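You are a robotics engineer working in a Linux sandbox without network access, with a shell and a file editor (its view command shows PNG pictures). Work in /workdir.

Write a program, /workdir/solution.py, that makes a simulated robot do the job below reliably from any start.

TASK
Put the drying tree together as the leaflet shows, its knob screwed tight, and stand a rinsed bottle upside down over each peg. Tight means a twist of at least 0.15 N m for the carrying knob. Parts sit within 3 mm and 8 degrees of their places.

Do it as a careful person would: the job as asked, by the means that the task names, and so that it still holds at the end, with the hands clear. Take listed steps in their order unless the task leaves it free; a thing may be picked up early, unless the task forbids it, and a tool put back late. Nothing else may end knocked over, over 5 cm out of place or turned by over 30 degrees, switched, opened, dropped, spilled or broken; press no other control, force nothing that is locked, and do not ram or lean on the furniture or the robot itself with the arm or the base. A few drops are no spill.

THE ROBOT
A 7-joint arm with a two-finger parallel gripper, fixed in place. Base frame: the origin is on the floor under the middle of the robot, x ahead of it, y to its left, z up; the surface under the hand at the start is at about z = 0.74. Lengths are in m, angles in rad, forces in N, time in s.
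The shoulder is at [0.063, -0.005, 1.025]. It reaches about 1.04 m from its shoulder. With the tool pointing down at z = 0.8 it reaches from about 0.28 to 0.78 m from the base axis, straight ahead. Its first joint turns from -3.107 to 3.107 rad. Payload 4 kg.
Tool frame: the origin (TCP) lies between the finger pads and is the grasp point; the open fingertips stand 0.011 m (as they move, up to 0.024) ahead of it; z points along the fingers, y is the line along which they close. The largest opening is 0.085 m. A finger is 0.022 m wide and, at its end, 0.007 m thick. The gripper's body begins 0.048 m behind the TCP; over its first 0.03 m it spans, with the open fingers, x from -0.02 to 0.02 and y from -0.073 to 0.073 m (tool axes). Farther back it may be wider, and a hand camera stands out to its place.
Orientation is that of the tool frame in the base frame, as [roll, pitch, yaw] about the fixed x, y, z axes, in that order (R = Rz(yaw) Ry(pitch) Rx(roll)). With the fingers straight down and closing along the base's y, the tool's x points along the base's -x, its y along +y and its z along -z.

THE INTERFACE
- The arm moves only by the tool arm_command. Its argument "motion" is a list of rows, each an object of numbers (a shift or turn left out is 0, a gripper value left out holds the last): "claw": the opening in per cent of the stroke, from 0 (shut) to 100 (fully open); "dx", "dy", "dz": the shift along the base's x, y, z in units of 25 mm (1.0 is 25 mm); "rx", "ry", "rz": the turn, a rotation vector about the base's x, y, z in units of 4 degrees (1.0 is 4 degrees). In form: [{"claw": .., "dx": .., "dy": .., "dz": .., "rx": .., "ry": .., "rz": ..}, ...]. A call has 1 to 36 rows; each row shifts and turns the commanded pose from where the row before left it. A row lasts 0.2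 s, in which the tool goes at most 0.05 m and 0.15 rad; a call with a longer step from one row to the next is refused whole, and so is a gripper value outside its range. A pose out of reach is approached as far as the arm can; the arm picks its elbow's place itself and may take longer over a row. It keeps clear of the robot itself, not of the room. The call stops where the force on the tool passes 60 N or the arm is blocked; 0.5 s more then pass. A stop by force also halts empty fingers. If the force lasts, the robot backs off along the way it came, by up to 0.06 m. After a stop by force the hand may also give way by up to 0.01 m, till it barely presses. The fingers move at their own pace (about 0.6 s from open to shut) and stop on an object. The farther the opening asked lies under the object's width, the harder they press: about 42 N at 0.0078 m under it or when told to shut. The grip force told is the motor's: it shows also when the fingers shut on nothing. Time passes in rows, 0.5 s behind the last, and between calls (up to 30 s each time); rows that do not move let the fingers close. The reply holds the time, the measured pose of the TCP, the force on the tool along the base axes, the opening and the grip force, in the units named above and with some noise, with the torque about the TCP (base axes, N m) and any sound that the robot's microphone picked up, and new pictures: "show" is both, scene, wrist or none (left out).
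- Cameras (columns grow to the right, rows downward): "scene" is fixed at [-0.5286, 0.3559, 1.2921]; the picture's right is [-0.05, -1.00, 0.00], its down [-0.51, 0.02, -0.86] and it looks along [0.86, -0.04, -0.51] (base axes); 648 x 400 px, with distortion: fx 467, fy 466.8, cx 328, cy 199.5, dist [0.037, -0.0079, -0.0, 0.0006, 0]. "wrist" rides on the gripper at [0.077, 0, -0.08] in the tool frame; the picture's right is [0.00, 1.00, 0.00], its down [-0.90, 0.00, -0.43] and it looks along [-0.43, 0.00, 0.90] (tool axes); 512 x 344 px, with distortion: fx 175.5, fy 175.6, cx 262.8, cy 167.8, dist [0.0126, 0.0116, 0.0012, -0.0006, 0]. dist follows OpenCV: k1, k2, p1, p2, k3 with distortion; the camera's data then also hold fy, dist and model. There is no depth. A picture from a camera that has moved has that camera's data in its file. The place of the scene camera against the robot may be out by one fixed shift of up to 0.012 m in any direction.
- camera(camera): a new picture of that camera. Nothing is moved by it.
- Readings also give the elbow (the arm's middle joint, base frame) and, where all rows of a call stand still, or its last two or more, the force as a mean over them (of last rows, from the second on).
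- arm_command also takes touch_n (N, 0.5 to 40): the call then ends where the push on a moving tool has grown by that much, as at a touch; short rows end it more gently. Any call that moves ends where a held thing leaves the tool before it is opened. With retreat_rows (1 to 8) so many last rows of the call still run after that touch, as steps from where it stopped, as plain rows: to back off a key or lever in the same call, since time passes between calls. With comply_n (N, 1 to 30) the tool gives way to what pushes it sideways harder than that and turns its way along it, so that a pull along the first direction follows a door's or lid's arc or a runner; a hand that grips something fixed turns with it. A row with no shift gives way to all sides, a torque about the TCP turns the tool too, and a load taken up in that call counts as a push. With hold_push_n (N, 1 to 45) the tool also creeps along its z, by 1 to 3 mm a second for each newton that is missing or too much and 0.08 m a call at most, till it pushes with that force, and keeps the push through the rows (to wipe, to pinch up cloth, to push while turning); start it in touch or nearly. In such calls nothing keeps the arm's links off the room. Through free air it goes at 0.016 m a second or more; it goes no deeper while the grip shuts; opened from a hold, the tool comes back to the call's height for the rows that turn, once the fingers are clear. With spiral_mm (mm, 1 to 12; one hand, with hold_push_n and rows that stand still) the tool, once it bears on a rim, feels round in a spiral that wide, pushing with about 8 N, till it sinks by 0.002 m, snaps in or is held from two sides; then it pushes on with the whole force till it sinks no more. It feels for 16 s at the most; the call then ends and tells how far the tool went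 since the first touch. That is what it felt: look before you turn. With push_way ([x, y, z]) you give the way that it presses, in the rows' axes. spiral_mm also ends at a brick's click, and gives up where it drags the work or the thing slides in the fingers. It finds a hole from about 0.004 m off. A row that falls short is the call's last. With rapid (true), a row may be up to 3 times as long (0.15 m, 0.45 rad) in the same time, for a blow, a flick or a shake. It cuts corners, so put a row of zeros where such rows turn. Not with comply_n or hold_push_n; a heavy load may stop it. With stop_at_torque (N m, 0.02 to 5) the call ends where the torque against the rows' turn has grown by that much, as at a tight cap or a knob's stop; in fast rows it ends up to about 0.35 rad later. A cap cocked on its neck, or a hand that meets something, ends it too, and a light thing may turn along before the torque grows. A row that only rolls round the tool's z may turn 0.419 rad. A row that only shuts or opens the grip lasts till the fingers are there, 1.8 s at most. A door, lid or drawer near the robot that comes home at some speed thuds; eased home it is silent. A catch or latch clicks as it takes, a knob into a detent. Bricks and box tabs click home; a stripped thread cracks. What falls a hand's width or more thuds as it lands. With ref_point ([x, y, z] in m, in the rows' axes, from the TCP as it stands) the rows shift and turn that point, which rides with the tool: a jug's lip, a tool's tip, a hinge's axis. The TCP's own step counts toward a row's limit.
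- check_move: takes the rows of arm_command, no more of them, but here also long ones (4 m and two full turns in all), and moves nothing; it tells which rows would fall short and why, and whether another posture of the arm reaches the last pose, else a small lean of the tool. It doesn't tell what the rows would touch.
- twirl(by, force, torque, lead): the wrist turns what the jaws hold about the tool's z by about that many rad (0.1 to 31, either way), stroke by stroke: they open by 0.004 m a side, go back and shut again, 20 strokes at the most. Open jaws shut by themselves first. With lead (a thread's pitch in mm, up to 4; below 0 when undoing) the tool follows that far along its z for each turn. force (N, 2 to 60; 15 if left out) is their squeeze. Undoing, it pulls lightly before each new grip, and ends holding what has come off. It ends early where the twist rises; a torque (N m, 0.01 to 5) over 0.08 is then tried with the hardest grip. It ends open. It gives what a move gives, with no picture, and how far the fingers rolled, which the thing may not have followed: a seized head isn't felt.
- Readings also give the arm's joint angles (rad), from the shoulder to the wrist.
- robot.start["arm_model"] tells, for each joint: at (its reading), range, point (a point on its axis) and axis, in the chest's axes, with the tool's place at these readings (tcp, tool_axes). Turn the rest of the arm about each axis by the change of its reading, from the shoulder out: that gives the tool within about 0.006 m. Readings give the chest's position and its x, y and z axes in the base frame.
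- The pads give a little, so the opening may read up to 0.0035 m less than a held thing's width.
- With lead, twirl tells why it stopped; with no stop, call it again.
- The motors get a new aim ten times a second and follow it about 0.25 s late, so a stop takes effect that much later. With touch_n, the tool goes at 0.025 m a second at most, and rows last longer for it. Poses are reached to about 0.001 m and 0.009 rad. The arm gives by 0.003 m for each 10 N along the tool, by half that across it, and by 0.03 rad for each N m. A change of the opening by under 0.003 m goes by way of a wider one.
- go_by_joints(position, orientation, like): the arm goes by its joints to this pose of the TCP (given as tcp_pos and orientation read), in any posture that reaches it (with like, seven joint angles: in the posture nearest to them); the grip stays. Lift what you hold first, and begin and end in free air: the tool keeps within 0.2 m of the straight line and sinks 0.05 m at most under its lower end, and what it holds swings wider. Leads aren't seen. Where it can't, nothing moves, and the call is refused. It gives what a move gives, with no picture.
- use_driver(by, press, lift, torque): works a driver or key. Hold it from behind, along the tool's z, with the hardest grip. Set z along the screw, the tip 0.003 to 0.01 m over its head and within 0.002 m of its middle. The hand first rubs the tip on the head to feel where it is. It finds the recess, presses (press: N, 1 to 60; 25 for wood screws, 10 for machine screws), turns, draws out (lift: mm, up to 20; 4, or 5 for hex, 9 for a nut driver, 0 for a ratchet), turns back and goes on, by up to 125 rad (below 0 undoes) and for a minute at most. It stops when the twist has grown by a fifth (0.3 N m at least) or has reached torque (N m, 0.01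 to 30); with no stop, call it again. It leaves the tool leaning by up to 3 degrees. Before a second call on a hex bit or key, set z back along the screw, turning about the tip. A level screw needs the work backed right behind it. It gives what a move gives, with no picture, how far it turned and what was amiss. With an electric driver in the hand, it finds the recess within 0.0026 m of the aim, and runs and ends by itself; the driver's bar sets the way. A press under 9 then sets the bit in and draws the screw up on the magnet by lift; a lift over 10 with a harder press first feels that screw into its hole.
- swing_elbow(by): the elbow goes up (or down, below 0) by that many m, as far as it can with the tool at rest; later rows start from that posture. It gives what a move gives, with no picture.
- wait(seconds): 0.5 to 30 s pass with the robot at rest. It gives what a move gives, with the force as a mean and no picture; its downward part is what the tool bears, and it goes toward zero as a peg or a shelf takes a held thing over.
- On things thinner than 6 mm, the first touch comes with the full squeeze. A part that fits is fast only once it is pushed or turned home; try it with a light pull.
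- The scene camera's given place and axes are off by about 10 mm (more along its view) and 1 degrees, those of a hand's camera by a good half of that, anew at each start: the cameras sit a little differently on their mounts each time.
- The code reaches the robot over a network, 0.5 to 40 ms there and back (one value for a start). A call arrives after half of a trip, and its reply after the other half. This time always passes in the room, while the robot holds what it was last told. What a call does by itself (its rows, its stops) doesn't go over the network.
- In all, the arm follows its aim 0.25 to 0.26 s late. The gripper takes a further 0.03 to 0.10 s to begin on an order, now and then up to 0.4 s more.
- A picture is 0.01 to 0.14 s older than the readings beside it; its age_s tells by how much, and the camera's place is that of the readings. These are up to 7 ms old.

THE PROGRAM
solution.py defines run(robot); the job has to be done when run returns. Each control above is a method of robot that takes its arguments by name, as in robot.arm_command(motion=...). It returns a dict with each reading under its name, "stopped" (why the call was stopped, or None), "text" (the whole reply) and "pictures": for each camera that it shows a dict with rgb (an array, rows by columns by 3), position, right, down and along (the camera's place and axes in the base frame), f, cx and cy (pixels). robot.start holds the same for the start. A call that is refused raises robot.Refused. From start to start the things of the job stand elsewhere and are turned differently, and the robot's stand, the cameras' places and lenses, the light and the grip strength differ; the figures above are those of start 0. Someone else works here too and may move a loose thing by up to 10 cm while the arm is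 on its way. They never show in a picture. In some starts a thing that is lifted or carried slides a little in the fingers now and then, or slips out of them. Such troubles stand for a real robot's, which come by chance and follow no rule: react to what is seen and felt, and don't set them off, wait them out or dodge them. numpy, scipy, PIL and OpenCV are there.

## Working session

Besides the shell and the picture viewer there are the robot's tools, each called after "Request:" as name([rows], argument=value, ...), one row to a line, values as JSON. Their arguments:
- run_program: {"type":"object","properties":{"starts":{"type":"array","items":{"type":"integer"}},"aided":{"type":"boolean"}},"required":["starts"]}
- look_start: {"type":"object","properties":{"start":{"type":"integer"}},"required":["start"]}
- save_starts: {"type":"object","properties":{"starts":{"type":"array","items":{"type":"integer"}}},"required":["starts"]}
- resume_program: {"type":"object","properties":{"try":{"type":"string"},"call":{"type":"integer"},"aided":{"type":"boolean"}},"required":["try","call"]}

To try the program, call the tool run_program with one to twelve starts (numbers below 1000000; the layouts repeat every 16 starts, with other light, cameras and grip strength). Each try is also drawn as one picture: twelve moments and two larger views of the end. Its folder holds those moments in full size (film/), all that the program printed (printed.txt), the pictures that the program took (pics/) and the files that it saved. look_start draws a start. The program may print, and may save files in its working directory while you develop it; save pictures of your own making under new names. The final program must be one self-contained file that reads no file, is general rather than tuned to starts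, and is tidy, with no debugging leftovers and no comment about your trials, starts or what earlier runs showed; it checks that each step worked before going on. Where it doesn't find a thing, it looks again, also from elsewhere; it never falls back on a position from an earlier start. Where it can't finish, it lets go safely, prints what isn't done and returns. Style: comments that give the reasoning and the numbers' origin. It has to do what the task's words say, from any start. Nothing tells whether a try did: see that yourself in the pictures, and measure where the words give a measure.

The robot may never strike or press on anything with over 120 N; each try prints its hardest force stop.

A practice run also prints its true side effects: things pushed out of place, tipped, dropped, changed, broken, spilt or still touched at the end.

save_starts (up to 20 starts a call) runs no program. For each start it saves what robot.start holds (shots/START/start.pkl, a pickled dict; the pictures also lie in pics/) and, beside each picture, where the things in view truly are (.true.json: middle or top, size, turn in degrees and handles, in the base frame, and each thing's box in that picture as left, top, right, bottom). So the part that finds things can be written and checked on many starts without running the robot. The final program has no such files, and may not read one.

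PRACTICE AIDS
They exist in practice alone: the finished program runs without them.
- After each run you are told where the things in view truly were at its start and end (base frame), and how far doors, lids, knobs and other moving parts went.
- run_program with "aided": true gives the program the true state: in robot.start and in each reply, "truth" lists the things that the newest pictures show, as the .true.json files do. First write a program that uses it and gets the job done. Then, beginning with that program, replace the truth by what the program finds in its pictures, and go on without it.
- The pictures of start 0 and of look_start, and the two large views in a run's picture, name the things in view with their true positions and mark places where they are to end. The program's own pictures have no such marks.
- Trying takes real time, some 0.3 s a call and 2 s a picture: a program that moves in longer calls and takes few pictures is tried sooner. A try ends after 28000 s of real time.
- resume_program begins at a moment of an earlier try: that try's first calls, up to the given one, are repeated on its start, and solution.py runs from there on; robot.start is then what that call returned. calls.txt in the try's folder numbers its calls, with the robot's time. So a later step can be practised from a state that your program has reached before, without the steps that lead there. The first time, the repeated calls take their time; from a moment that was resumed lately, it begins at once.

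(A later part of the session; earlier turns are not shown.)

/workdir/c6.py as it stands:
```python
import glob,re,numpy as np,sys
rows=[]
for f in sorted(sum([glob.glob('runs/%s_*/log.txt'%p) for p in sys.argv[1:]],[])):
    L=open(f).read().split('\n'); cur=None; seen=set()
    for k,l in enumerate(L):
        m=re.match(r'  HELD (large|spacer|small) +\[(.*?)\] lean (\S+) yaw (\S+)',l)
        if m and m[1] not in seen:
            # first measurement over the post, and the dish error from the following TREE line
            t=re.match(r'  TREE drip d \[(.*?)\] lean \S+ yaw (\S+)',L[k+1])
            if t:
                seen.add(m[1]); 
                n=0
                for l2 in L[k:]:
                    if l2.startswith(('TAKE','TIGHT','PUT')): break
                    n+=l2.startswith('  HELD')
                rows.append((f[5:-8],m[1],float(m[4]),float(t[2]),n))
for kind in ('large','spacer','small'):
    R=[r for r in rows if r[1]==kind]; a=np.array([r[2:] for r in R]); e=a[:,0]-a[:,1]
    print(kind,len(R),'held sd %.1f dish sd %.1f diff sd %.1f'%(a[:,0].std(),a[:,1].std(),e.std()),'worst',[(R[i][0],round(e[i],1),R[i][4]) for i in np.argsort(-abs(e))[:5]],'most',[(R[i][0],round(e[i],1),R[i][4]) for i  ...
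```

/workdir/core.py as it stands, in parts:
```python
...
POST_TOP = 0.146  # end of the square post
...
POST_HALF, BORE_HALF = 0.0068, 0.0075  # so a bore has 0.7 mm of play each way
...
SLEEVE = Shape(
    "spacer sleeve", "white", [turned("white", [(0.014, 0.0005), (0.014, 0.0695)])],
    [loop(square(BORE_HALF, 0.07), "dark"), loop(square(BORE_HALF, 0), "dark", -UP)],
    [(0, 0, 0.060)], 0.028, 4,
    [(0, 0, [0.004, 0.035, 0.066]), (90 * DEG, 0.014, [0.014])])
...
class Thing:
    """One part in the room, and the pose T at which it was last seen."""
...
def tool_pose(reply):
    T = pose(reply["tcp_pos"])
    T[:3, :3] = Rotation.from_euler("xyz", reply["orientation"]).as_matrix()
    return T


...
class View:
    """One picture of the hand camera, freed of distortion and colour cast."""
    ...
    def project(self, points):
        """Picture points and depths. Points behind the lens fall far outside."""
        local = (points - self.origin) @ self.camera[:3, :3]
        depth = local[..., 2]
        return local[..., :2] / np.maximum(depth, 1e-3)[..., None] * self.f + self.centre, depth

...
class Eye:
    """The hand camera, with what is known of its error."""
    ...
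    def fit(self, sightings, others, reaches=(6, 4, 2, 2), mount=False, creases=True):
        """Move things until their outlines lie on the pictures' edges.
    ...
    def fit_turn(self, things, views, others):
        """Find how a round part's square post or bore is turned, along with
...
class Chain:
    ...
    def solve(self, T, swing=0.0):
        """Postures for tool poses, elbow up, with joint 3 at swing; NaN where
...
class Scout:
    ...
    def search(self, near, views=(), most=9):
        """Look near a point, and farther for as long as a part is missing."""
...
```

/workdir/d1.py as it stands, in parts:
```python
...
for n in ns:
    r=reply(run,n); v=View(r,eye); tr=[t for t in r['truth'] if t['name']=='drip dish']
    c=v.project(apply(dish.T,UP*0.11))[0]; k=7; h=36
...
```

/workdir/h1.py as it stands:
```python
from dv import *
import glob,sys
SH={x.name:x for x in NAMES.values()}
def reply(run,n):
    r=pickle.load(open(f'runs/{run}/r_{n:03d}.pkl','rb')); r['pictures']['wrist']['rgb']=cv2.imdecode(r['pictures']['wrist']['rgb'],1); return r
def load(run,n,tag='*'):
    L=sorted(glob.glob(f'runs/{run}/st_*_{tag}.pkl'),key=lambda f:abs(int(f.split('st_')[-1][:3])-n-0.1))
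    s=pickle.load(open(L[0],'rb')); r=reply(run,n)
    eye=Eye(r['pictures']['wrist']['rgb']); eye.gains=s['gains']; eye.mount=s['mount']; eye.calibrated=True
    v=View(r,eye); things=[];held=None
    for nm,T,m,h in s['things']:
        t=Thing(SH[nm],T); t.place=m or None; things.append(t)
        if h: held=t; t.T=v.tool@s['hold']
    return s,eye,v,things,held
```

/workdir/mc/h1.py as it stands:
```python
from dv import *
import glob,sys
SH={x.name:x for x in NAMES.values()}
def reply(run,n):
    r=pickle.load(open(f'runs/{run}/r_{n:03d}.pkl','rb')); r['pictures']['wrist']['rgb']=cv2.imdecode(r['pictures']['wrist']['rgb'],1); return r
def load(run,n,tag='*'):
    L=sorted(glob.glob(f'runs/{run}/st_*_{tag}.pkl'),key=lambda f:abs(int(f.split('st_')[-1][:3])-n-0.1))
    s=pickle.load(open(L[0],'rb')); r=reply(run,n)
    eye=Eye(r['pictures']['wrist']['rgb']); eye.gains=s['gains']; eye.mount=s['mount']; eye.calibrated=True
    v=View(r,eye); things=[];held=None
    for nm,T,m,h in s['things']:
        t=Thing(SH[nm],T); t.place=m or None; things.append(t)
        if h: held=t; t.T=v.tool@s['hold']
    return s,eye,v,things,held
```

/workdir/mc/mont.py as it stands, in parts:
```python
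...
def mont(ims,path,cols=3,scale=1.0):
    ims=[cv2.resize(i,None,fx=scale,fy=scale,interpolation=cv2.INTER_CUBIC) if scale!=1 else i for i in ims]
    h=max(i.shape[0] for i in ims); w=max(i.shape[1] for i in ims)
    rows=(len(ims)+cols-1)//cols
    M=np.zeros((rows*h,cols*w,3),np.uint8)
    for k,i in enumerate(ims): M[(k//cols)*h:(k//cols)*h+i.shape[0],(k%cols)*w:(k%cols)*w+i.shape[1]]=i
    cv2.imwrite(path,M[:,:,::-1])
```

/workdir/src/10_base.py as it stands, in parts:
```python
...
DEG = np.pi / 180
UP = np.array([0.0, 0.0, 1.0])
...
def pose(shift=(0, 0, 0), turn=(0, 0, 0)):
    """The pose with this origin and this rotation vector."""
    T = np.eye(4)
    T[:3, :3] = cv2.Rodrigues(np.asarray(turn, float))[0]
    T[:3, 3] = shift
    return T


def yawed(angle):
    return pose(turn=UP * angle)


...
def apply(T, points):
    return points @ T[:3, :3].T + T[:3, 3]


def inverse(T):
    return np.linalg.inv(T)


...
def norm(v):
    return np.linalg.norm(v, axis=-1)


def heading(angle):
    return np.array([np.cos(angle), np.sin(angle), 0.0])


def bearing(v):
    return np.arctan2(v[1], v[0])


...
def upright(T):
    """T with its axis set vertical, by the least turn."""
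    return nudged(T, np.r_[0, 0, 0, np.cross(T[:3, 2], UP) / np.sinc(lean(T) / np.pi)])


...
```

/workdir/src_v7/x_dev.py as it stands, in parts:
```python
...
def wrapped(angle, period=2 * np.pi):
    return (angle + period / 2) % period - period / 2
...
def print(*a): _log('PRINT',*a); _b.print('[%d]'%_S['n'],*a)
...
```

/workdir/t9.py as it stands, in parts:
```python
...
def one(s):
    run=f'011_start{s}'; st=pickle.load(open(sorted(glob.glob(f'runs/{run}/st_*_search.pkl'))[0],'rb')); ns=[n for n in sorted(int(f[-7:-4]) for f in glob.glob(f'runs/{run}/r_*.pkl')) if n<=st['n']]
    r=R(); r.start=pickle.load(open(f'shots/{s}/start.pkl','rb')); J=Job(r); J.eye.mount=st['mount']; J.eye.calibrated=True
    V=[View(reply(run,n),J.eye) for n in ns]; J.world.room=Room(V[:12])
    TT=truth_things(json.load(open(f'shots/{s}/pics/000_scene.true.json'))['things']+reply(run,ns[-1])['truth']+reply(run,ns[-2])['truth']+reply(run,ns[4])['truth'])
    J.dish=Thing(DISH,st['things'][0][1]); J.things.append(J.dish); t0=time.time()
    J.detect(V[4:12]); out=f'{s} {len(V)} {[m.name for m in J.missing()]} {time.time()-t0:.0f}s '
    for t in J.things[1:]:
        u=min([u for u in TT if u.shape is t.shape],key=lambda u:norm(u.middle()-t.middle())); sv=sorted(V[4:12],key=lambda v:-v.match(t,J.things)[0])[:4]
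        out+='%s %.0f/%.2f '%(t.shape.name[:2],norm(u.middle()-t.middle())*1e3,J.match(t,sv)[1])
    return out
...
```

View /workdir/v/a1.png

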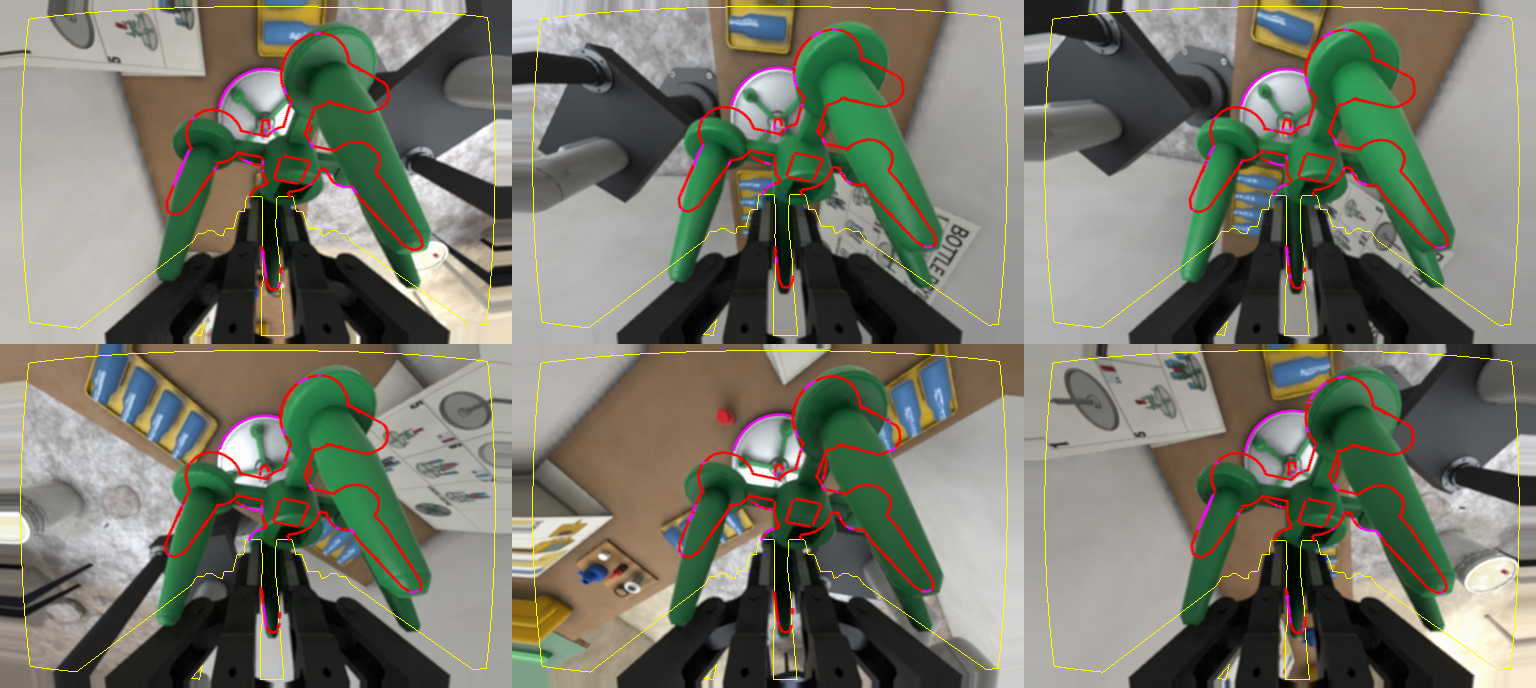

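```bash
cd /workdir && cat > d3.py <<'E'
from h1 import *
import re
out={}
for f in sorted(glob.glob('runs/*/log.txt')):
    run=f.split('/')[1]; L=open(f).read().split('\n')
    k=next((i for i,l in enumerate(L) if l.startswith('DISH drip')),None)
    if k is None or not glob.glob(f'runs/{run}/st_*_search.pkl'): continue
    pics=[(int(l.split()[0]),float(re.search(r' z(-?[\d.]+) ',l)[1])) for l in L[:k] if ' pic ' in l]
    low=[n for n,z in pics if 195<z<205][-4:]
    if len(low)<4: continue
    try:
        s=pickle.load(open(sorted(glob.glob(f'runs/{run}/st_*_search.pkl'))[0],'rb'))
        R=[reply(run,n) for n in low]
    except Exception as e: print(run,e); continue
    tr=[t for t in R[0]['truth'] if t['name']=='drip dish']
    if not tr or s['things'][0][0]!='drip dish': continue
    T=s['things'][0][1]
    if norm(T[:2,3]-tr[0]['centre'][:2])>0.004: print(run,'off'); continue
    sides=[round(bearing(tool_pose(r)[:3,0])/DEG) for r in R]
    out[run]=dict(R=R,T=T,mount=s['mount'],gains=s['gains'],yaw=tr[0]['yaw'],sides=sides)
pickle.dump(out,open('posts.pkl','wb'))
print(len(out),len({k.split('start')[1] for k in out}))
for k,d in list(out.items())[::8]: print(k,d['sides'],d['yaw'],round(wrapped(bearing(d['T'][:3,0])-d['yaw']*DEG,np.pi/2)/DEG,1))
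E
python3 d3.py; python3 c6.py 013 014 015 016 017 018 028 029 030
```

```text
98 49
010_start1 [-57, 10, 78, 145] -51.0 -2.4
011_start3 [-56, 10, 79, 146] -44.0 -0.5
012_start17 [145, 78, 10, -56] -51.0 0.3
012_start6 [-56, 11, 79, 146] -45.0 -1.9
013_start8 [-56, 11, 79, 146] -44.0 -0.4
014_start5 [-101, -34, 34, 101] -92.0 -3.2
015_start12 [-56, 11, 79, 146] -45.0 -0.4
015_start8 [-55, 11, 80, 147] -44.0 -0.5
016_start3 [-56, 11, 79, 146] -44.0 -0.3
028_start500083 [-56, 11, 79, 146] -44.0 -0.9
029_start500008 [146, 79, 11, -56] -44.0 1.2
029_start500105 [146, 79, 11, -56] -44.0 1.7
030_start500102 [146, 79, 11, -56] -45.0 -1.4
large 67 held sd 0.3 dish sd 1.7 diff sd 1.7 worst [('014_start5', np.float64(-8.1), 1), ('030_start500024', np.float64(6.0), 8), ('028_start500098', np.float64(-2.7), 3), ('029_start500024', np.float64(2.7), 3), ('028_start500140', np.float64(-2.6), 3)] most [('030_start500024', np.float64(6.0), 8), ('030_start500087', np.float64(1.5), 6), ('028_start4035', np.float64(0.0), 4), ('016_start10', np.float64(-1.6), 4)]
spacer 66 held sd 1.6 dish sd 1.4 diff sd 1.8 worst [('014_start10', np.float64(5.3), 5), ('028_start500062', np.float64(4.6), 4), ('014_start1', np.float64(-4.6), 1), ('030_start500024', np.float64(3.7), 3), ('028_start500098', np.float64(-3.6), 3)] most [('014_start10', np.float64(5.3), 5), ('015_start1', np.float64(0.4), 5), ('028_start500148', np.float64(-2.0), 5), ('028_start8071', np.float64(2.8), 5)]
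small 66 held sd 0.3 dish sd 1.3 diff sd 1.4 worst [('030_start500024', np.float64(5.6), 9), ('028_start500098', np.float64(-3.3), 3), ('030_start500022', np.float64(-3.2), 3), ('029_start500063', np.float64(-2.7), 3), ('015_start13', np.float64(2.7), 3)] most [('030_start500024', np.float64(5.6), 9), ('016_start13', np.float64(-0.6), 5), ('016_start6', np.float64(1.9), 5), ('016_start7', np.float64(0.6), 4)]
```

```bash
cd /workdir && cat > d4.py <<'E'
from h1 import *
D=pickle.load(open('posts.pkl','rb'))
def views(d):
    eye=Eye(d['R'][0]['pictures']['wrist']['rgb']); eye.gains=d['gains']; eye.mount=d['mount']; eye.calibrated=True
    return [View(r,eye) for r in d['R']]
def rect(v,T,z,half=0.014,cell=0.00025):
    s=np.arange(-half,half+1e-9,cell); X,Y=np.meshgrid(s,s)
    P=np.dstack([X+T[0,3],Y+T[1,3],0*X+T[2,3]+z])
    return cv2.remap(v.rgb,v.project(P)[0].astype(np.float32),None,cv2.INTER_CUBIC),X,Y
def err(a,d): return wrapped(a-d['yaw']*DEG,np.pi/2)/DEG
def show(name,e):
    e=np.array(e); o=np.argsort(-abs(e))[:5]; K=list(D)
    print(name,'mean %.2f sd %.2f'%(e.mean(),e.std()),[(K[i],round(float(e[i]),1)) for i in o])
V={k:views(d) for k,d in D.items()}
if __name__=='__main__':
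    show('now',[err(bearing(d['T'][:3,0]),d) for d in D.values()])
    ims=[]
    for k in ['030_start500024','014_start5','028_start500140','028_start500098','012_start21']:
        for v in V[k]: ims.append(cv2.resize(np.uint8(np.clip(rect(v,D[k]['T'],POST_TOP)[0][::-1],0,255)),None,fx=2,fy=2))
    mont(ims,'v/a1.png',4)
    for r0,r1 in ((0.005,0.0095),(0.0055,0.0085),(0.006,0.008)):
      for p in (1,2):
        E=[]
        for k,d in D.items():
            M=0
            for v in V[k]:
                im,X,Y=rect(v,d['T'],POST_TOP); g=im.mean(2)
                G=cv2.Sobel(g,cv2.CV_32F,1,0)+1j*cv2.Sobel(g,cv2.CV_32F,0,1); r=np.hypot(X,Y); m=(r>r0)&(r<r1)
                M+=np.sum((abs(G)**p*np.exp(4j*np.angle(G)))[m])/np.sum((abs(G)**p)[m])
            E.append(err(np.angle(M)/4,d))
        show(f'moment {r0} {r1} {p}',E)
E
python3 d4.py
```

```text
now mean 0.06 sd 1.45 [('030_start500024', -5.9), ('014_start5', -3.2), ('013_start5', -3.2), ('028_start500140', 2.9), ('012_start21', -2.8)]
moment 0.005 0.0095 1 mean 0.06 sd 1.19 [('029_start500024', 3.3), ('012_start24', 3.0), ('029_start500063', 3.0), ('028_start500159', 2.7), ('016_start7', -2.3)]
moment 0.005 0.0095 2 mean -0.02 sd 1.35 [('029_start500024', 4.6), ('012_start24', 3.5), ('016_start7', -3.1), ('028_start500140', -2.8), ('029_start500063', 2.6)]
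moment 0.0055 0.0085 1 mean 0.54 sd 0.97 [('029_start500063', 3.1), ('015_start5', 2.8), ('012_start21', 2.5), ('014_start6', 2.5), ('011_start6', 2.3)]
moment 0.0055 0.0085 2 mean 0.69 sd 1.11 [('029_start500024', 3.1), ('015_start5', 2.8), ('012_start24', 2.7), ('014_start1', 2.7), ('029_start500063', 2.7)]
moment 0.006 0.008 1 mean 0.98 sd 1.04 [('015_start5', 4.2), ('012_start21', 3.6), ('013_start5', 3.4), ('029_start500063', 3.1), ('011_start6', 2.8)]
moment 0.006 0.008 2 mean 1.18 sd 1.17 [('015_start5', 5.0), ('013_start5', 4.6), ('012_start21', 3.6), ('014_start1', 3.3), ('011_start12', 3.2)]
```

View /workdir/v/a1.png

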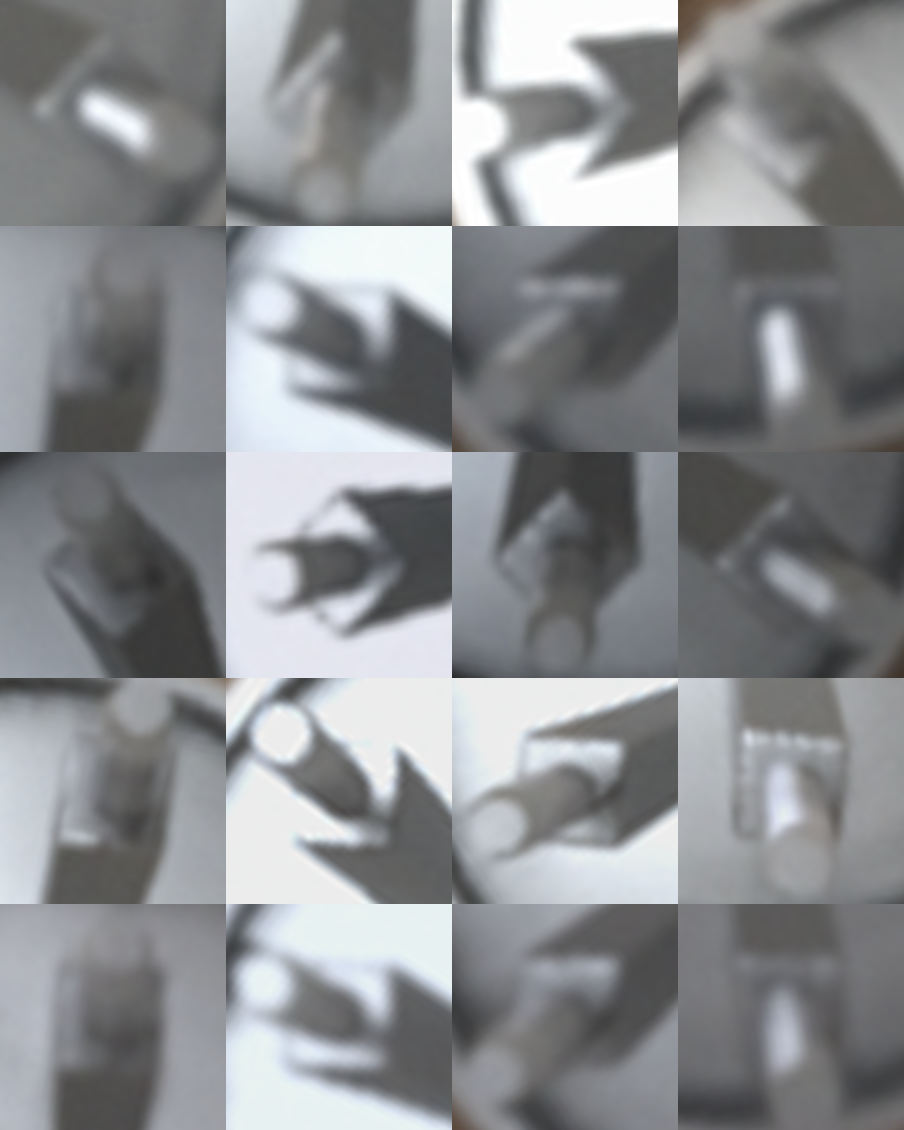

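```bash
cd /workdir && cat > d5.py <<'E'
from d4 import *
def bands(v,T,z,half,across=0.0015,along=0.0045,cell=0.00025,face=-2,sign=0):
    out=[]
    for k in range(4):
        F=T@pose(UP*z,UP*k*np.pi/2)
        sight=v.origin-F[:3,3]; f=F[:3,0]@sight/norm(sight[:2])
        if f<face: continue
        u=np.arange(-across,across+1e-9,cell)+half; t=np.arange(-along,along+1e-9,cell)
        U,Tt=np.meshgrid(u,t); P=apply(F,np.dstack([U,Tt,0*U]))
        g=cv2.remap(v.rgb,v.project(P)[0].astype(np.float32),None,cv2.INTER_CUBIC).mean(2)
        gt,gu=np.gradient(g); out.append((gu,gt))
    return out
def est(Vs,T,z,half,p=1,its=3,nrm=0,**k):
    for _ in range(its):
        M=0
        for v in Vs:
            B=bands(v,T,z,half,**k)
            if not B: continue
            G=np.concatenate([(gu+1j*gt).ravel() for gu,gt in B])
            M+=np.sum(abs(G)**p*np.exp(4j*np.angle(G)))/np.sum(abs(G)**p)**nrm
        T=T@yawed(np.angle(M)/4)
    return T
if __name__=='__main__':
  now=np.array([err(bearing(d['T'][:3,0]),d) for d in D.values()])
  for face in (-2,0.25):
   for across,along in ((0.0015,0.0045),(0.0015,0.0055),(0.001,0.005),(0.002,0.005)):
    for p,nrm in ((1,0),(1,1),(2,1),(0.5,0)):
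        E=np.array([err(bearing(est(V[k],d['T'],POST_TOP,POST_HALF,p,nrm=nrm,face=face,across=across,along=along)[:3,0]),d) for k,d in D.items()])
        show(f'{face} {across} {along} {p} {nrm} corr {np.corrcoef(E,now)[0,1]:.2f} avg {((2*E+now)/3).std():.2f}',E)
E
python3 d5.py | cut -c1-210
```

```text
-2 0.0015 0.0045 1 0 corr 0.30 avg 1.31 mean -0.75 sd 1.62 [('011_start5', -5.3), ('013_start5', -5.1), ('014_start5', -4.9), ('015_start5', -4.4), ('028_start500151', -4.1)]
-2 0.0015 0.0045 1 1 corr 0.22 avg 0.94 mean 0.16 sd 1.05 [('029_start500063', 2.9), ('011_start5', -2.7), ('012_start24', 2.3), ('029_start500008', -2.2), ('028_start500151', -2.0)]
-2 0.0015 0.0045 2 1 corr 0.16 avg 0.97 mean 0.21 sd 1.14 [('029_start500008', -3.5), ('016_start7', -3.1), ('029_start500063', 2.9), ('012_start24', 2.6), ('028_start500098', 2.3)]
-2 0.0015 0.0045 0.5 0 corr 0.25 avg 1.13 mean -0.31 sd 1.35 [('011_start5', -4.3), ('014_start5', -3.9), ('013_start5', -3.4), ('029_start500063', 3.1), ('028_start500151', -2.6)]
-2 0.0015 0.0055 1 0 corr 0.29 avg 1.34 mean -0.89 sd 1.68 [('011_start5', -5.5), ('014_start5', -5.2), ('028_start500151', -5.0), ('013_start5', -5.0), ('015_start5', -4.5)]
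-2 0.0015 0.0055 1 1 corr 0.18 avg 0.94 mean 0.10 sd 1.09 [('029_start500063', 3.0), ('012_start24', 2.5), ('011_start5', -2.5), ('029_start500024', 2.5), ('014_start9', 2.2)]
-2 0.0015 0.0055 2 1 corr 0.15 avg 0.98 mean 0.06 sd 1.17 [('016_start7', -3.3), ('012_start24', 2.8), ('029_start500063', 2.7), ('029_start500024', 2.5), ('029_start500008', -2.3)]
-2 0.0015 0.0055 0.5 0 corr 0.22 avg 1.12 mean -0.37 sd 1.37 [('011_start5', -4.2), ('014_start5', -3.9), ('029_start500063', 3.2), ('013_start5', -2.9), ('029_start500024', 2.9)]
-2 0.001 0.005 1 0 corr 0.26 avg 1.15 mean -0.34 sd 1.39 [('029_start500008', -4.5), ('011_start5', -4.2), ('028_start500151', -3.1), ('014_start5', -3.0), ('029_start500024', 2.9)]
-2 0.001 0.005 1 1 corr 0.15 avg 0.94 mean 0.29 sd 1.10 [('029_start500008', -3.7), ('029_start500063', 2.8), ('011_start6', 2.7), ('012_start31', 2.3), ('014_start6', 2.2)]
-2 0.001 0.005 2 1 corr 0.11 avg 1.00 mean 0.37 sd 1.24 [('029_start500008', -5.1), ('029_start500063', 2.6), ('012_start24', 2.6), ('014_start9', 2.6), ('014_start1', 2.6)]
-2 0.001 0.005 0.5 0 corr 0.21 avg 1.04 mean -0.08 sd 1.24 [('029_start500008', -3.9), ('011_start5', -3.1), ('029_start500063', 2.8), ('011_start6', 2.8), ('012_start31', 2.3)]
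-2 0.002 0.005 1 0 corr 0.34 avg 1.56 mean -1.37 sd 1.99 [('011_start5', -6.6), ('028_start500151', -6.1), ('013_start5', -6.0), ('014_start5', -6.0), ('016_start12', -5.5)]
-2 0.002 0.005 1 1 corr 0.29 avg 1.05 mean 0.06 sd 1.19 [('029_start500063', 3.6), ('011_start5', -2.7), ('012_start24', 2.7), ('028_start500151', -2.7), ('028_start500098', 2.6)]
-2 0.002 0.005 2 1 corr 0.21 avg 1.07 mean 0.10 sd 1.29 [('029_start500008', -3.3), ('029_start500063', 3.3), ('016_start7', -3.1), ('012_start24', 3.0), ('028_start500098', 2.8)]
-2 0.002 0.005 0.5 0 corr 0.32 avg 1.29 mean -0.62 sd 1.59 [('011_start5', -4.6), ('014_start5', -4.4), ('016_start12', -4.0), ('028_start500151', -3.8), ('029_start500063', 3.7)]
0.25 0.0015 0.0045 1 0 corr 0.20 avg 1.15 mean 0.15 sd 1.43 [('015_start5', -3.8), ('014_start0', 3.7), ('014_start5', -3.4), ('030_start500087', 3.3), ('012_start24', 3.1)]
0.25 0.0015 0.0045 1 1 corr -0.23 avg 0.93 mean 1.29 sd 1.36 [('030_start500024', 6.1), ('014_start0', 4.9), ('030_start500087', 4.5), ('012_start21', 4.1), ('028_start500159', 4.0)]
0.25 0.0015 0.0045 2 1 corr -0.10 avg 1.18 mean 1.45 sd 1.69 [('014_start11', 6.2), ('014_start0', 5.5), ('015_start4', 4.6), ('028_start500159', 4.5), ('012_start21', 4.4)]
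0.25 0.0015 0.0045 0.5 0 corr 0.09 avg 1.04 mean 0.41 sd 1.31 [('030_start500087', 4.4), ('014_start0', 3.8), ('030_start500024', 3.7), ('028_start500159', 3.3), ('012_start24', 3.0)]
0.25 0.0015 0.0055 1 0 corr 0.18 avg 1.21 mean -0.42 sd 1.53 [('014_start5', -4.4), ('015_start5', -4.3), ('011_start5', -3.5), ('013_start5', -3.5), ('016_start7', -3.3)]
0.25 0.0015 0.0055 1 1 corr -0.18 avg 0.98 mean 0.71 sd 1.41 [('030_start500024', 5.2), ('028_start500159', 3.6), ('014_start11', 3.2), ('015_start4', 3.0), ('029_start500024', 2.9)]
0.25 0.0015 0.0055 2 1 corr -0.17 avg 1.15 mean 0.68 sd 1.69 [('014_start11', 5.6), ('015_start11', 4.8), ('029_start500024', 3.7), ('016_start0', 3.6), ('030_start500024', 3.5)]
0.25 0.0015 0.0055 0.5 0 corr 0.07 avg 1.06 mean -0.06 sd 1.37 [('030_start500024', 4.6), ('014_start5', -3.1), ('012_start24', 2.9), ('015_start7', -2.8), ('016_start7', -2.7)]
0.25 0.001 0.005 1 0 corr -0.01 avg 0.88 mean 0.46 sd 1.11 [('013_start5', 4.1), ('012_start24', 3.1), ('029_start500008', -2.8), ('028_start500159', 2.7), ('014_start8', 2.6)]
0.25 0.001 0.005 1 1 corr -0.36 avg 1.01 mean 1.38 sd 1.62 [('013_start5', 8.5), ('030_start500024', 7.1), ('014_start5', 4.8), ('012_start21', 4.1), ('011_start5', 3.9)]
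0.25 0.001 0.005 2 1 corr -0.30 avg 1.07 mean 1.52 sd 1.67 [('013_start5', 8.7), ('014_start5', 5.0), ('030_start500024', 4.8), ('028_start500159', 4.7), ('029_start500024', 4.7)]
0.25 0.001 0.005 0.5 0 corr -0.13 avg 0.91 mean 0.56 sd 1.25 [('013_start5', 6.9), ('030_start500024', 3.5), ('012_start24', 3.1), ('029_start500008', -2.8), ('028_start500159', 2.7)]
0.25 0.002 0.005 1 0 corr 0.26 avg 1.48 mean -0.66 sd 1.91 [('015_start5', -5.3), ('013_start5', -5.2), ('014_start5', -5.1), ('011_start5', -4.7), ('015_start4', 4.1)]
0.25 0.002 0.005 1 1 corr -0.08 avg 1.11 mean 1.01 sd 1.55 [('015_start4', 5.1), ('030_start500024', 5.0), ('015_start11', 4.3), ('014_start0', 4.0), ('028_start500159', 3.9)]
0.25 0.002 0.005 2 1 corr -0.11 avg 1.38 mean 0.99 sd 2.02 [('015_start11', 6.6), ('014_start11', 6.5), ('013_start0', 4.9), ('030_start500024', 4.4), ('028_start500159', 4.4)]
0.25 0.002 0.005 0.5 0 corr 0.17 avg 1.24 mean -0.01 sd 1.60 [('014_start0', 4.1), ('015_start4', 4.0), ('012_start24', 3.7), ('028_start500159', 3.5), ('016_start7', -3.4)]
```

```bash
cd /workdir && cat > d6.py <<'E'
from d4 import *
from scipy.special import ndtr
def profile(v,T,zs=np.linspace(0.075,0.125,26)):
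    c=T[:3,3]; out=(c-v.origin)*(1,1,0); dist=norm(out); out/=dist; side=np.cross(UP,out)
    u=np.arange(-0.016,0.01601,0.00025)
    P=c+u[None,:,None]*side+zs[:,None,None]*UP
    p=cv2.remap(v.rgb,v.project(P)[0].astype(np.float32),None,cv2.INTER_CUBIC).mean(0)
    return u,p,out,side,dist
def cost(pr,yaw,half,offs,sigs,osd):
    u,p,out,side,dist=pr
    C=np.array([heading(yaw+(45+90*k)*DEG) for k in range(4)])*half*2**.5
    a=C@side*dist/(dist+C@out); far=np.argmax(C@out)
    lo,hi=a.min(),a.max(); near=a[np.argmin(C@out)]
    e=[lo,hi]+([near] if lo<near<hi else [])
    best=np.inf
    for o in offs:
        for s in sigs:
            A=np.c_[np.ones_like(u),u*50,np.transpose([ndtr((u-o-x)/s) for x in e])]
            H=A.T@A+np.diag([0,0]+[1e-3]*len(e)); r=p-A@np.linalg.solve(H,A.T@p)
            best=min(best,np.log(np.mean(r**2)+0.5)+(o/osd)**2)
    return best
if __name__=='__main__':
  now=np.array([err(bearing(d['T'][:3,0]),d) for d in D.values()])
  PR={k:[profile(v,d['T']) for v in V[k]] for k,d in D.items()}
  for half in (0.0066,0.0068,0.007):
    for osd in (0.0005,0.002):
        E=[]
        for k,d in D.items():
            y0=bearing(d['T'][:3,0]); ys=y0+np.arange(-9,9.1,1)*DEG
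            c=[sum(cost(pr,y,half,np.arange(-0.0006,0.00061,0.0002),(0.0007,0.001,0.0014),osd) for pr in PR[k]) for y in ys]
            E.append(err(ys[np.argmin(c)],d))
        show(f'{half} {osd} corr {np.corrcoef(E,now)[0,1]:.2f}',E)
E
timeout 560 python3 d6.py | cut -c1-210
```

```text
0.0066 0.0005 corr 0.50 mean -0.79 sd 1.42 [('011_start5', -4.9), ('028_start500159', -4.7), ('015_start5', -4.3), ('014_start5', -4.2), ('030_start500024', -3.9)]
0.0066 0.002 corr 0.31 mean -0.62 sd 1.71 [('028_start500159', -6.7), ('011_start5', -4.9), ('015_start5', -4.3), ('014_start5', -4.2), ('013_start5', -4.2)]
0.0068 0.0005 corr 0.44 mean -1.48 sd 2.15 [('011_start5', -9.9), ('014_start5', -9.2), ('013_start5', -9.2), ('015_start5', -8.3), ('028_start500159', -4.7)]
0.0068 0.002 corr 0.26 mean -1.93 sd 3.08 [('013_start5', -10.2), ('011_start5', -9.9), ('015_start5', -9.3), ('014_start5', -9.2), ('016_start12', -7.8)]
0.007 0.0005 corr 0.38 mean -2.02 sd 3.35 [('013_start5', -12.2), ('014_start5', -11.2), ('015_start5', -10.3), ('011_start5', -9.9), ('010_start1', -9.4)]
0.007 0.002 corr 0.31 mean -2.68 sd 3.87 [('014_start5', -12.2), ('013_start5', -12.2), ('015_start5', -10.3), ('011_start5', -9.9), ('012_start21', -9.8)]
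```

```bash
cd /workdir && cat > d7.py <<'E'
from h1 import *
import re
out={}
for f in sorted(glob.glob('runs/*/log.txt')):
    run=f.split('/')[1]; L=open(f).read().split('\n')
    k=next((i for i,l in enumerate(L) if l.startswith('TAKE spacer') and 'lean 0' in l),None)
    if k is None: continue
    try:
        P=[int(l.split()[0]) for l in L[k:k+30] if ' pic ' in l]; n=P[0]
        s=pickle.load(open(f'runs/{run}/st_{n:03d}_track.pkl','rb')); r=reply(run,n)
        tr=[t for t in r['truth'] if t['name']=='spacer sleeve'][0]; T=[t[1] for t in s['things'] if t[0]=='spacer sleeve'][0]
        if tr['tilt']>5 or norm(T[:2,3]-tr['centre'][:2])>0.004: continue
        out[run]=dict(R=[r],T=upright(T),mount=s['mount'],gains=s['gains'],yaw=tr['yaw'],more=[reply(run,m) for m in P[1:3]])
    except Exception as e: print(run,repr(e)[:60])
pickle.dump(out,open('sleeves.pkl','wb')); print(len(out))
E
python3 d7.py; sed "s/posts.pkl/sleeves.pkl/; /^if __name__/,\$d" d4.py > d8.py; cat >> d8.py <<'E'
def moment(Vs,T,z,r0,r1,p=1):
    M=0
    for v in Vs:
        im,X,Y=rect(v,T,z); g=im.mean(2)
        G=cv2.Sobel(g,cv2.CV_32F,1,0)+1j*cv2.Sobel(g,cv2.CV_32F,0,1); r=np.hypot(X,Y); m=(r>r0)&(r<r1)
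        M+=np.sum((abs(G)**p*np.exp(4j*np.angle(G)))[m])/np.sum((abs(G)**p)[m])
    return np.angle(M)/4
now=[]
for k,d in D.items():
    t=Thing(SLEEVE,d['T']); V[k][0].eye.fit_turn([t],V[k],[]); now.append(err(bearing(t.T[:3,0]),d))
show('fit_turn',now)
for r0,r1 in ((0.005,0.0095),(0.0055,0.0085),(0.006,0.0095),(0.006,0.0105),(0,0.011)):
    for p in (1,2):
        E=[err(moment(V[k],d['T'],0.07,r0,r1,p),d) for k,d in D.items()]; show(f'{r0} {r1} {p} corr {np.corrcoef(E,now)[0,1]:.2f}',E)
K=list(D)[::6][:16]
mont([cv2.resize(np.uint8(np.clip(rect(V[k][0],D[k]['T'],0.07,0.018)[0][::-1],0,255)),None,fx=1.5,fy=1.5) for k in K],'v/a1.png',6)
E
python3 d8.py | cut -c1-220
```

```text
96
fit_turn mean -0.26 sd 1.97 [('028_start500062', 5.9), ('014_start5', -5.0), ('028_start8071', 5.0), ('011_start6', -3.1), ('016_start6', -3.1)]
0.005 0.0095 1 corr -0.03 mean -0.01 sd 0.89 [('028_start500083', 3.1), ('014_start11', 2.3), ('011_start11', 1.8), ('015_start11', 1.8), ('014_start3', -1.8)]
0.005 0.0095 2 corr -0.02 mean -0.08 sd 0.70 [('028_start500083', 2.4), ('014_start11', 1.7), ('029_start500008', 1.4), ('015_start3', -1.4), ('012_start18', -1.3)]
0.0055 0.0085 1 corr 0.05 mean -0.02 sd 0.83 [('028_start500083', 2.4), ('015_start11', 1.9), ('014_start11', 1.9), ('011_start11', 1.8), ('012_start18', -1.8)]
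0.0055 0.0085 2 corr 0.06 mean -0.07 sd 0.71 [('028_start500083', 1.7), ('015_start3', -1.7), ('015_start11', 1.6), ('012_start18', -1.5), ('014_start11', 1.4)]
0.006 0.0095 1 corr 0.02 mean -0.09 sd 0.77 [('028_start500083', 2.3), ('014_start11', 1.7), ('014_start3', -1.6), ('029_start500008', 1.6), ('030_start500080', -1.4)]
0.006 0.0095 2 corr 0.01 mean -0.11 sd 0.67 [('028_start500083', 2.2), ('014_start11', 1.4), ('029_start500008', 1.4), ('015_start3', -1.4), ('030_start500080', -1.3)]
0.006 0.0105 1 corr -0.02 mean -0.00 sd 0.88 [('028_start500083', 3.4), ('015_start0', 2.1), ('029_start500008', 2.0), ('014_start3', -1.8), ('014_start11', 1.7)]
0.006 0.0105 2 corr -0.03 mean -0.03 sd 0.75 [('028_start500083', 3.0), ('015_start0', 1.9), ('029_start500008', 1.8), ('030_start500080', -1.6), ('015_start3', -1.5)]
0 0.011 1 corr -0.08 mean 0.28 sd 1.41 [('028_start500083', 6.0), ('014_start11', 3.7), ('011_start11', 3.1), ('016_start7', 2.9), ('015_start11', 2.9)]
0 0.011 2 corr -0.05 mean 0.07 sd 0.88 [('028_start500083', 3.9), ('014_start11', 2.1), ('029_start500008', 2.1), ('015_start0', 2.0), ('030_start500080', -1.7)]
```

View /workdir/v/a1.png

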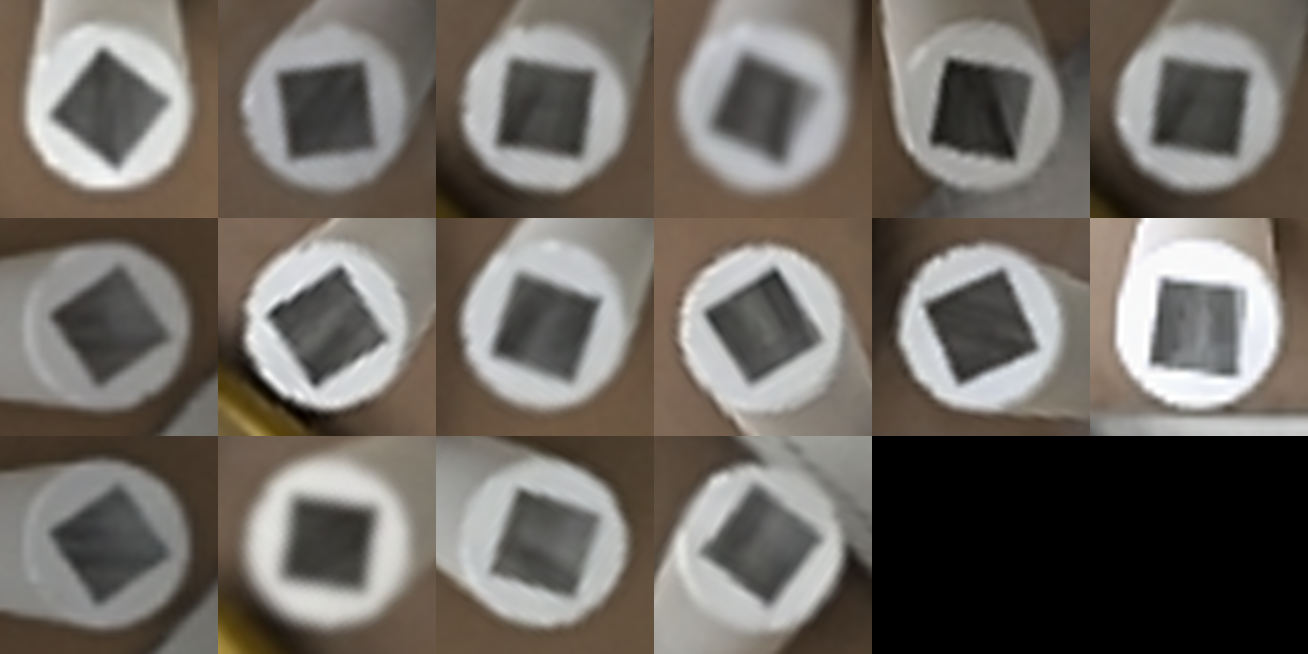

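```bash
cd /workdir && sed '/^now=/,$d' d8.py > d9.py && cat >> d9.py <<'E'
ims=[];E0=[];E1=[];dy=[];EF={0.05:[],0.015:[],0.005:[]}
for k,d in D.items():
    eye=V[k][0].eye; r=d['more'][0]; v=View(r,eye); tr=[t for t in r['truth'] if t['name']=='spacer sleeve']
    if not tr or r['gripper_width']>0.03: print(k,'skip'); continue
    d1=dict(yaw=tr[0]['yaw']); dy.append(wrapped((d1['yaw']-d['yaw'])*DEG,np.pi/2)/DEG)
    a=moment(V[k],d['T'],0.07,0.0055,0.0085,2); T=pose(d['T'][:3,3],UP*a); E0.append(err(a,d1))
    h=inverse(v.tool)@T; h[1,3]-=apply(h,UP*0.06)[1]; T=v.tool@h
    E1.append(err(moment([v],T,0.07,0.0055,0.0085,2),d1))
    ims.append(cv2.resize(np.uint8(np.clip(rect(v,T,0.07,0.018)[0][::-1],0,255)),None,fx=1.5,fy=1.5))
    for ro in EF:
        t=Thing(SLEEVE,T); lever,axis=T[:3,3]-v.tool[:3,3],T[:3,2]; M=np.kron(np.eye(2),v.tool[:3,:3]); M[:3,3:]=np.cross(v.tool[:3,:3].T,lever).T
        sp=M*(0.004,0.0005,0.004,0.008,0.07,0.008); roll=ro*np.r_[np.cross(axis,lever),axis]
        eye.fit([(t,[v],sp@sp.T+np.outer(roll,roll))],[t],[8,4,3,2,2]); EF[ro].append(err(bearing(t.T[:3,0]),d1))
print('true change',np.std(dy),np.abs(dy).max()); show('before',E0); show('in hand',E1)
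for ro in EF: show(f'fit {ro}',EF[ro])
mont(ims[::6][:18],'v/a1.png',6)
E
python3 d9.py | cut -c1-220
```

```text
true change 6.855836612676985 33.99999999999999
before mean 0.29 sd 6.88 [('011_start8', 34.3), ('011_start14', 28.7), ('011_start6', 23.7), ('011_start5', -21.6), ('011_start3', -20.6)]
in hand mean nan sd nan [('010_start1', 40.3), ('011_start13', -40.2), ('010_start4', -31.5), ('011_start9', 30.0), ('011_start4', -27.2)]
fit 0.05 mean 0.23 sd 6.96 [('011_start8', 33.0), ('011_start14', 28.7), ('011_start6', 23.7), ('011_start3', -22.1), ('011_start5', -20.3)]
fit 0.015 mean 0.27 sd 6.85 [('011_start8', 33.7), ('011_start14', 28.7), ('011_start6', 23.7), ('011_start5', -21.4), ('011_start3', -20.7)]
fit 0.005 mean 0.29 sd 6.86 [('011_start8', 34.1), ('011_start14', 28.7), ('011_start6', 23.7), ('011_start5', -21.5), ('011_start3', -20.5)]/workdir/d9.py:20: RuntimeWarning: invalid value encountered in scalar divide
  M+=np.sum((abs(G)**p*np.exp(4j*np.angle(G)))[m])/np.sum((abs(G)**p)[m])
```

View /workdir/v/a1.png

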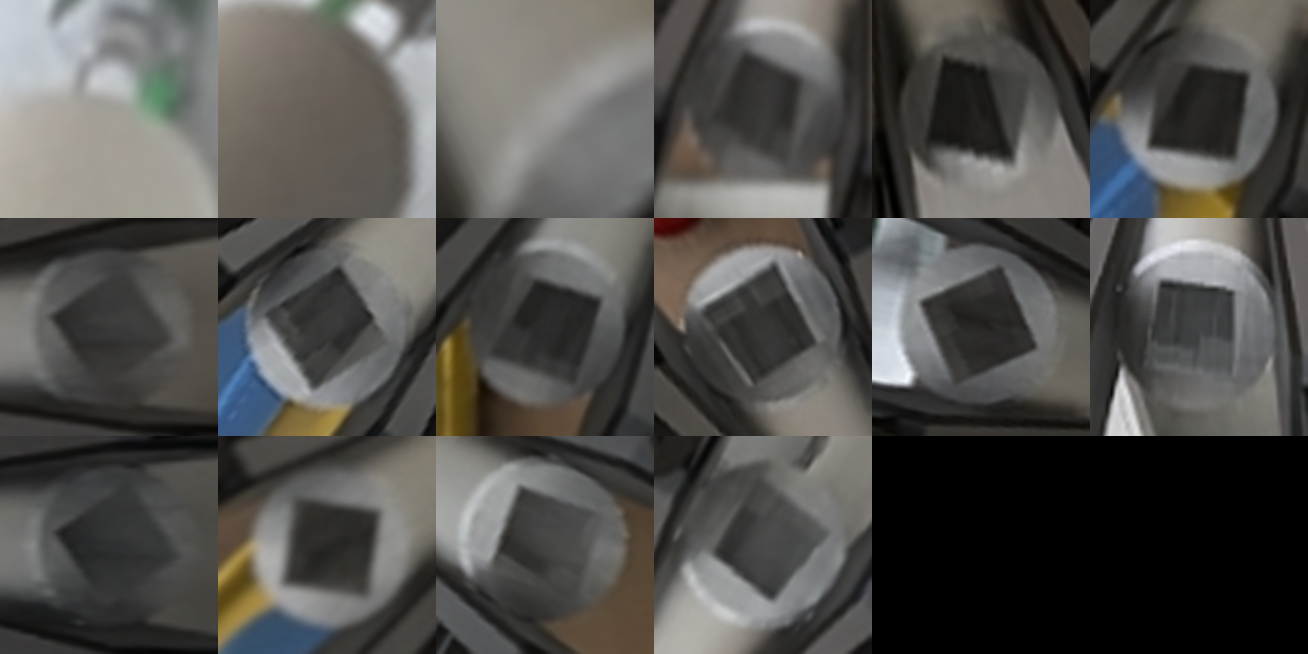

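```bash
cd /workdir && sed -i "s/^for k,d in D.items():/for k in [k for k in D if k<'013']: del D[k]\nfor k,d in D.items():/" d9.py && python3 d9.py | cut -c1-220; grep -h "HELD spacer" runs/01[4-8]*/log.txt runs/02[89]*/log.txt | awk '{for(i=1;i<=NF;i++) if($i=="yaw") print $(i+1)}' | python3 -c "
import sys,numpy as np; a=np.array([float(x) for x in sys.stdin]); print(len(a),a.std(),np.percentile(abs(a),[50,90,99,100]))"
```

```text
true change 0.360272006083386 1.0000000000000013
before mean 0.05 sd 0.79 [('014_start2', 2.3), ('028_start500050', 2.1), ('028_start500083', 1.7), ('015_start3', -1.7), ('015_start11', 1.6)]
in hand mean 0.10 sd 1.53 [('030_start500102', 4.6), ('013_start5', -3.9), ('029_start500008', 3.6), ('016_start6', 3.5), ('030_start500055', 2.9)]
fit 0.05 mean 0.00 sd 0.53 [('014_start2', 1.6), ('016_start13', -1.6), ('015_start4', -1.2), ('028_start500093', -1.0), ('028_start500050', 1.0)]
fit 0.015 mean 0.04 sd 0.72 [('014_start2', 2.2), ('028_start500050', 1.9), ('028_start500083', 1.4), ('015_start3', -1.4), ('015_start11', 1.4)]
fit 0.005 mean 0.04 sd 0.77 [('014_start2', 2.3), ('028_start500050', 2.1), ('028_start500083', 1.6), ('015_start3', -1.6), ('015_start11', 1.5)]
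191 2.078116460093113 [1.1 3.5 6.2 7.9]
```

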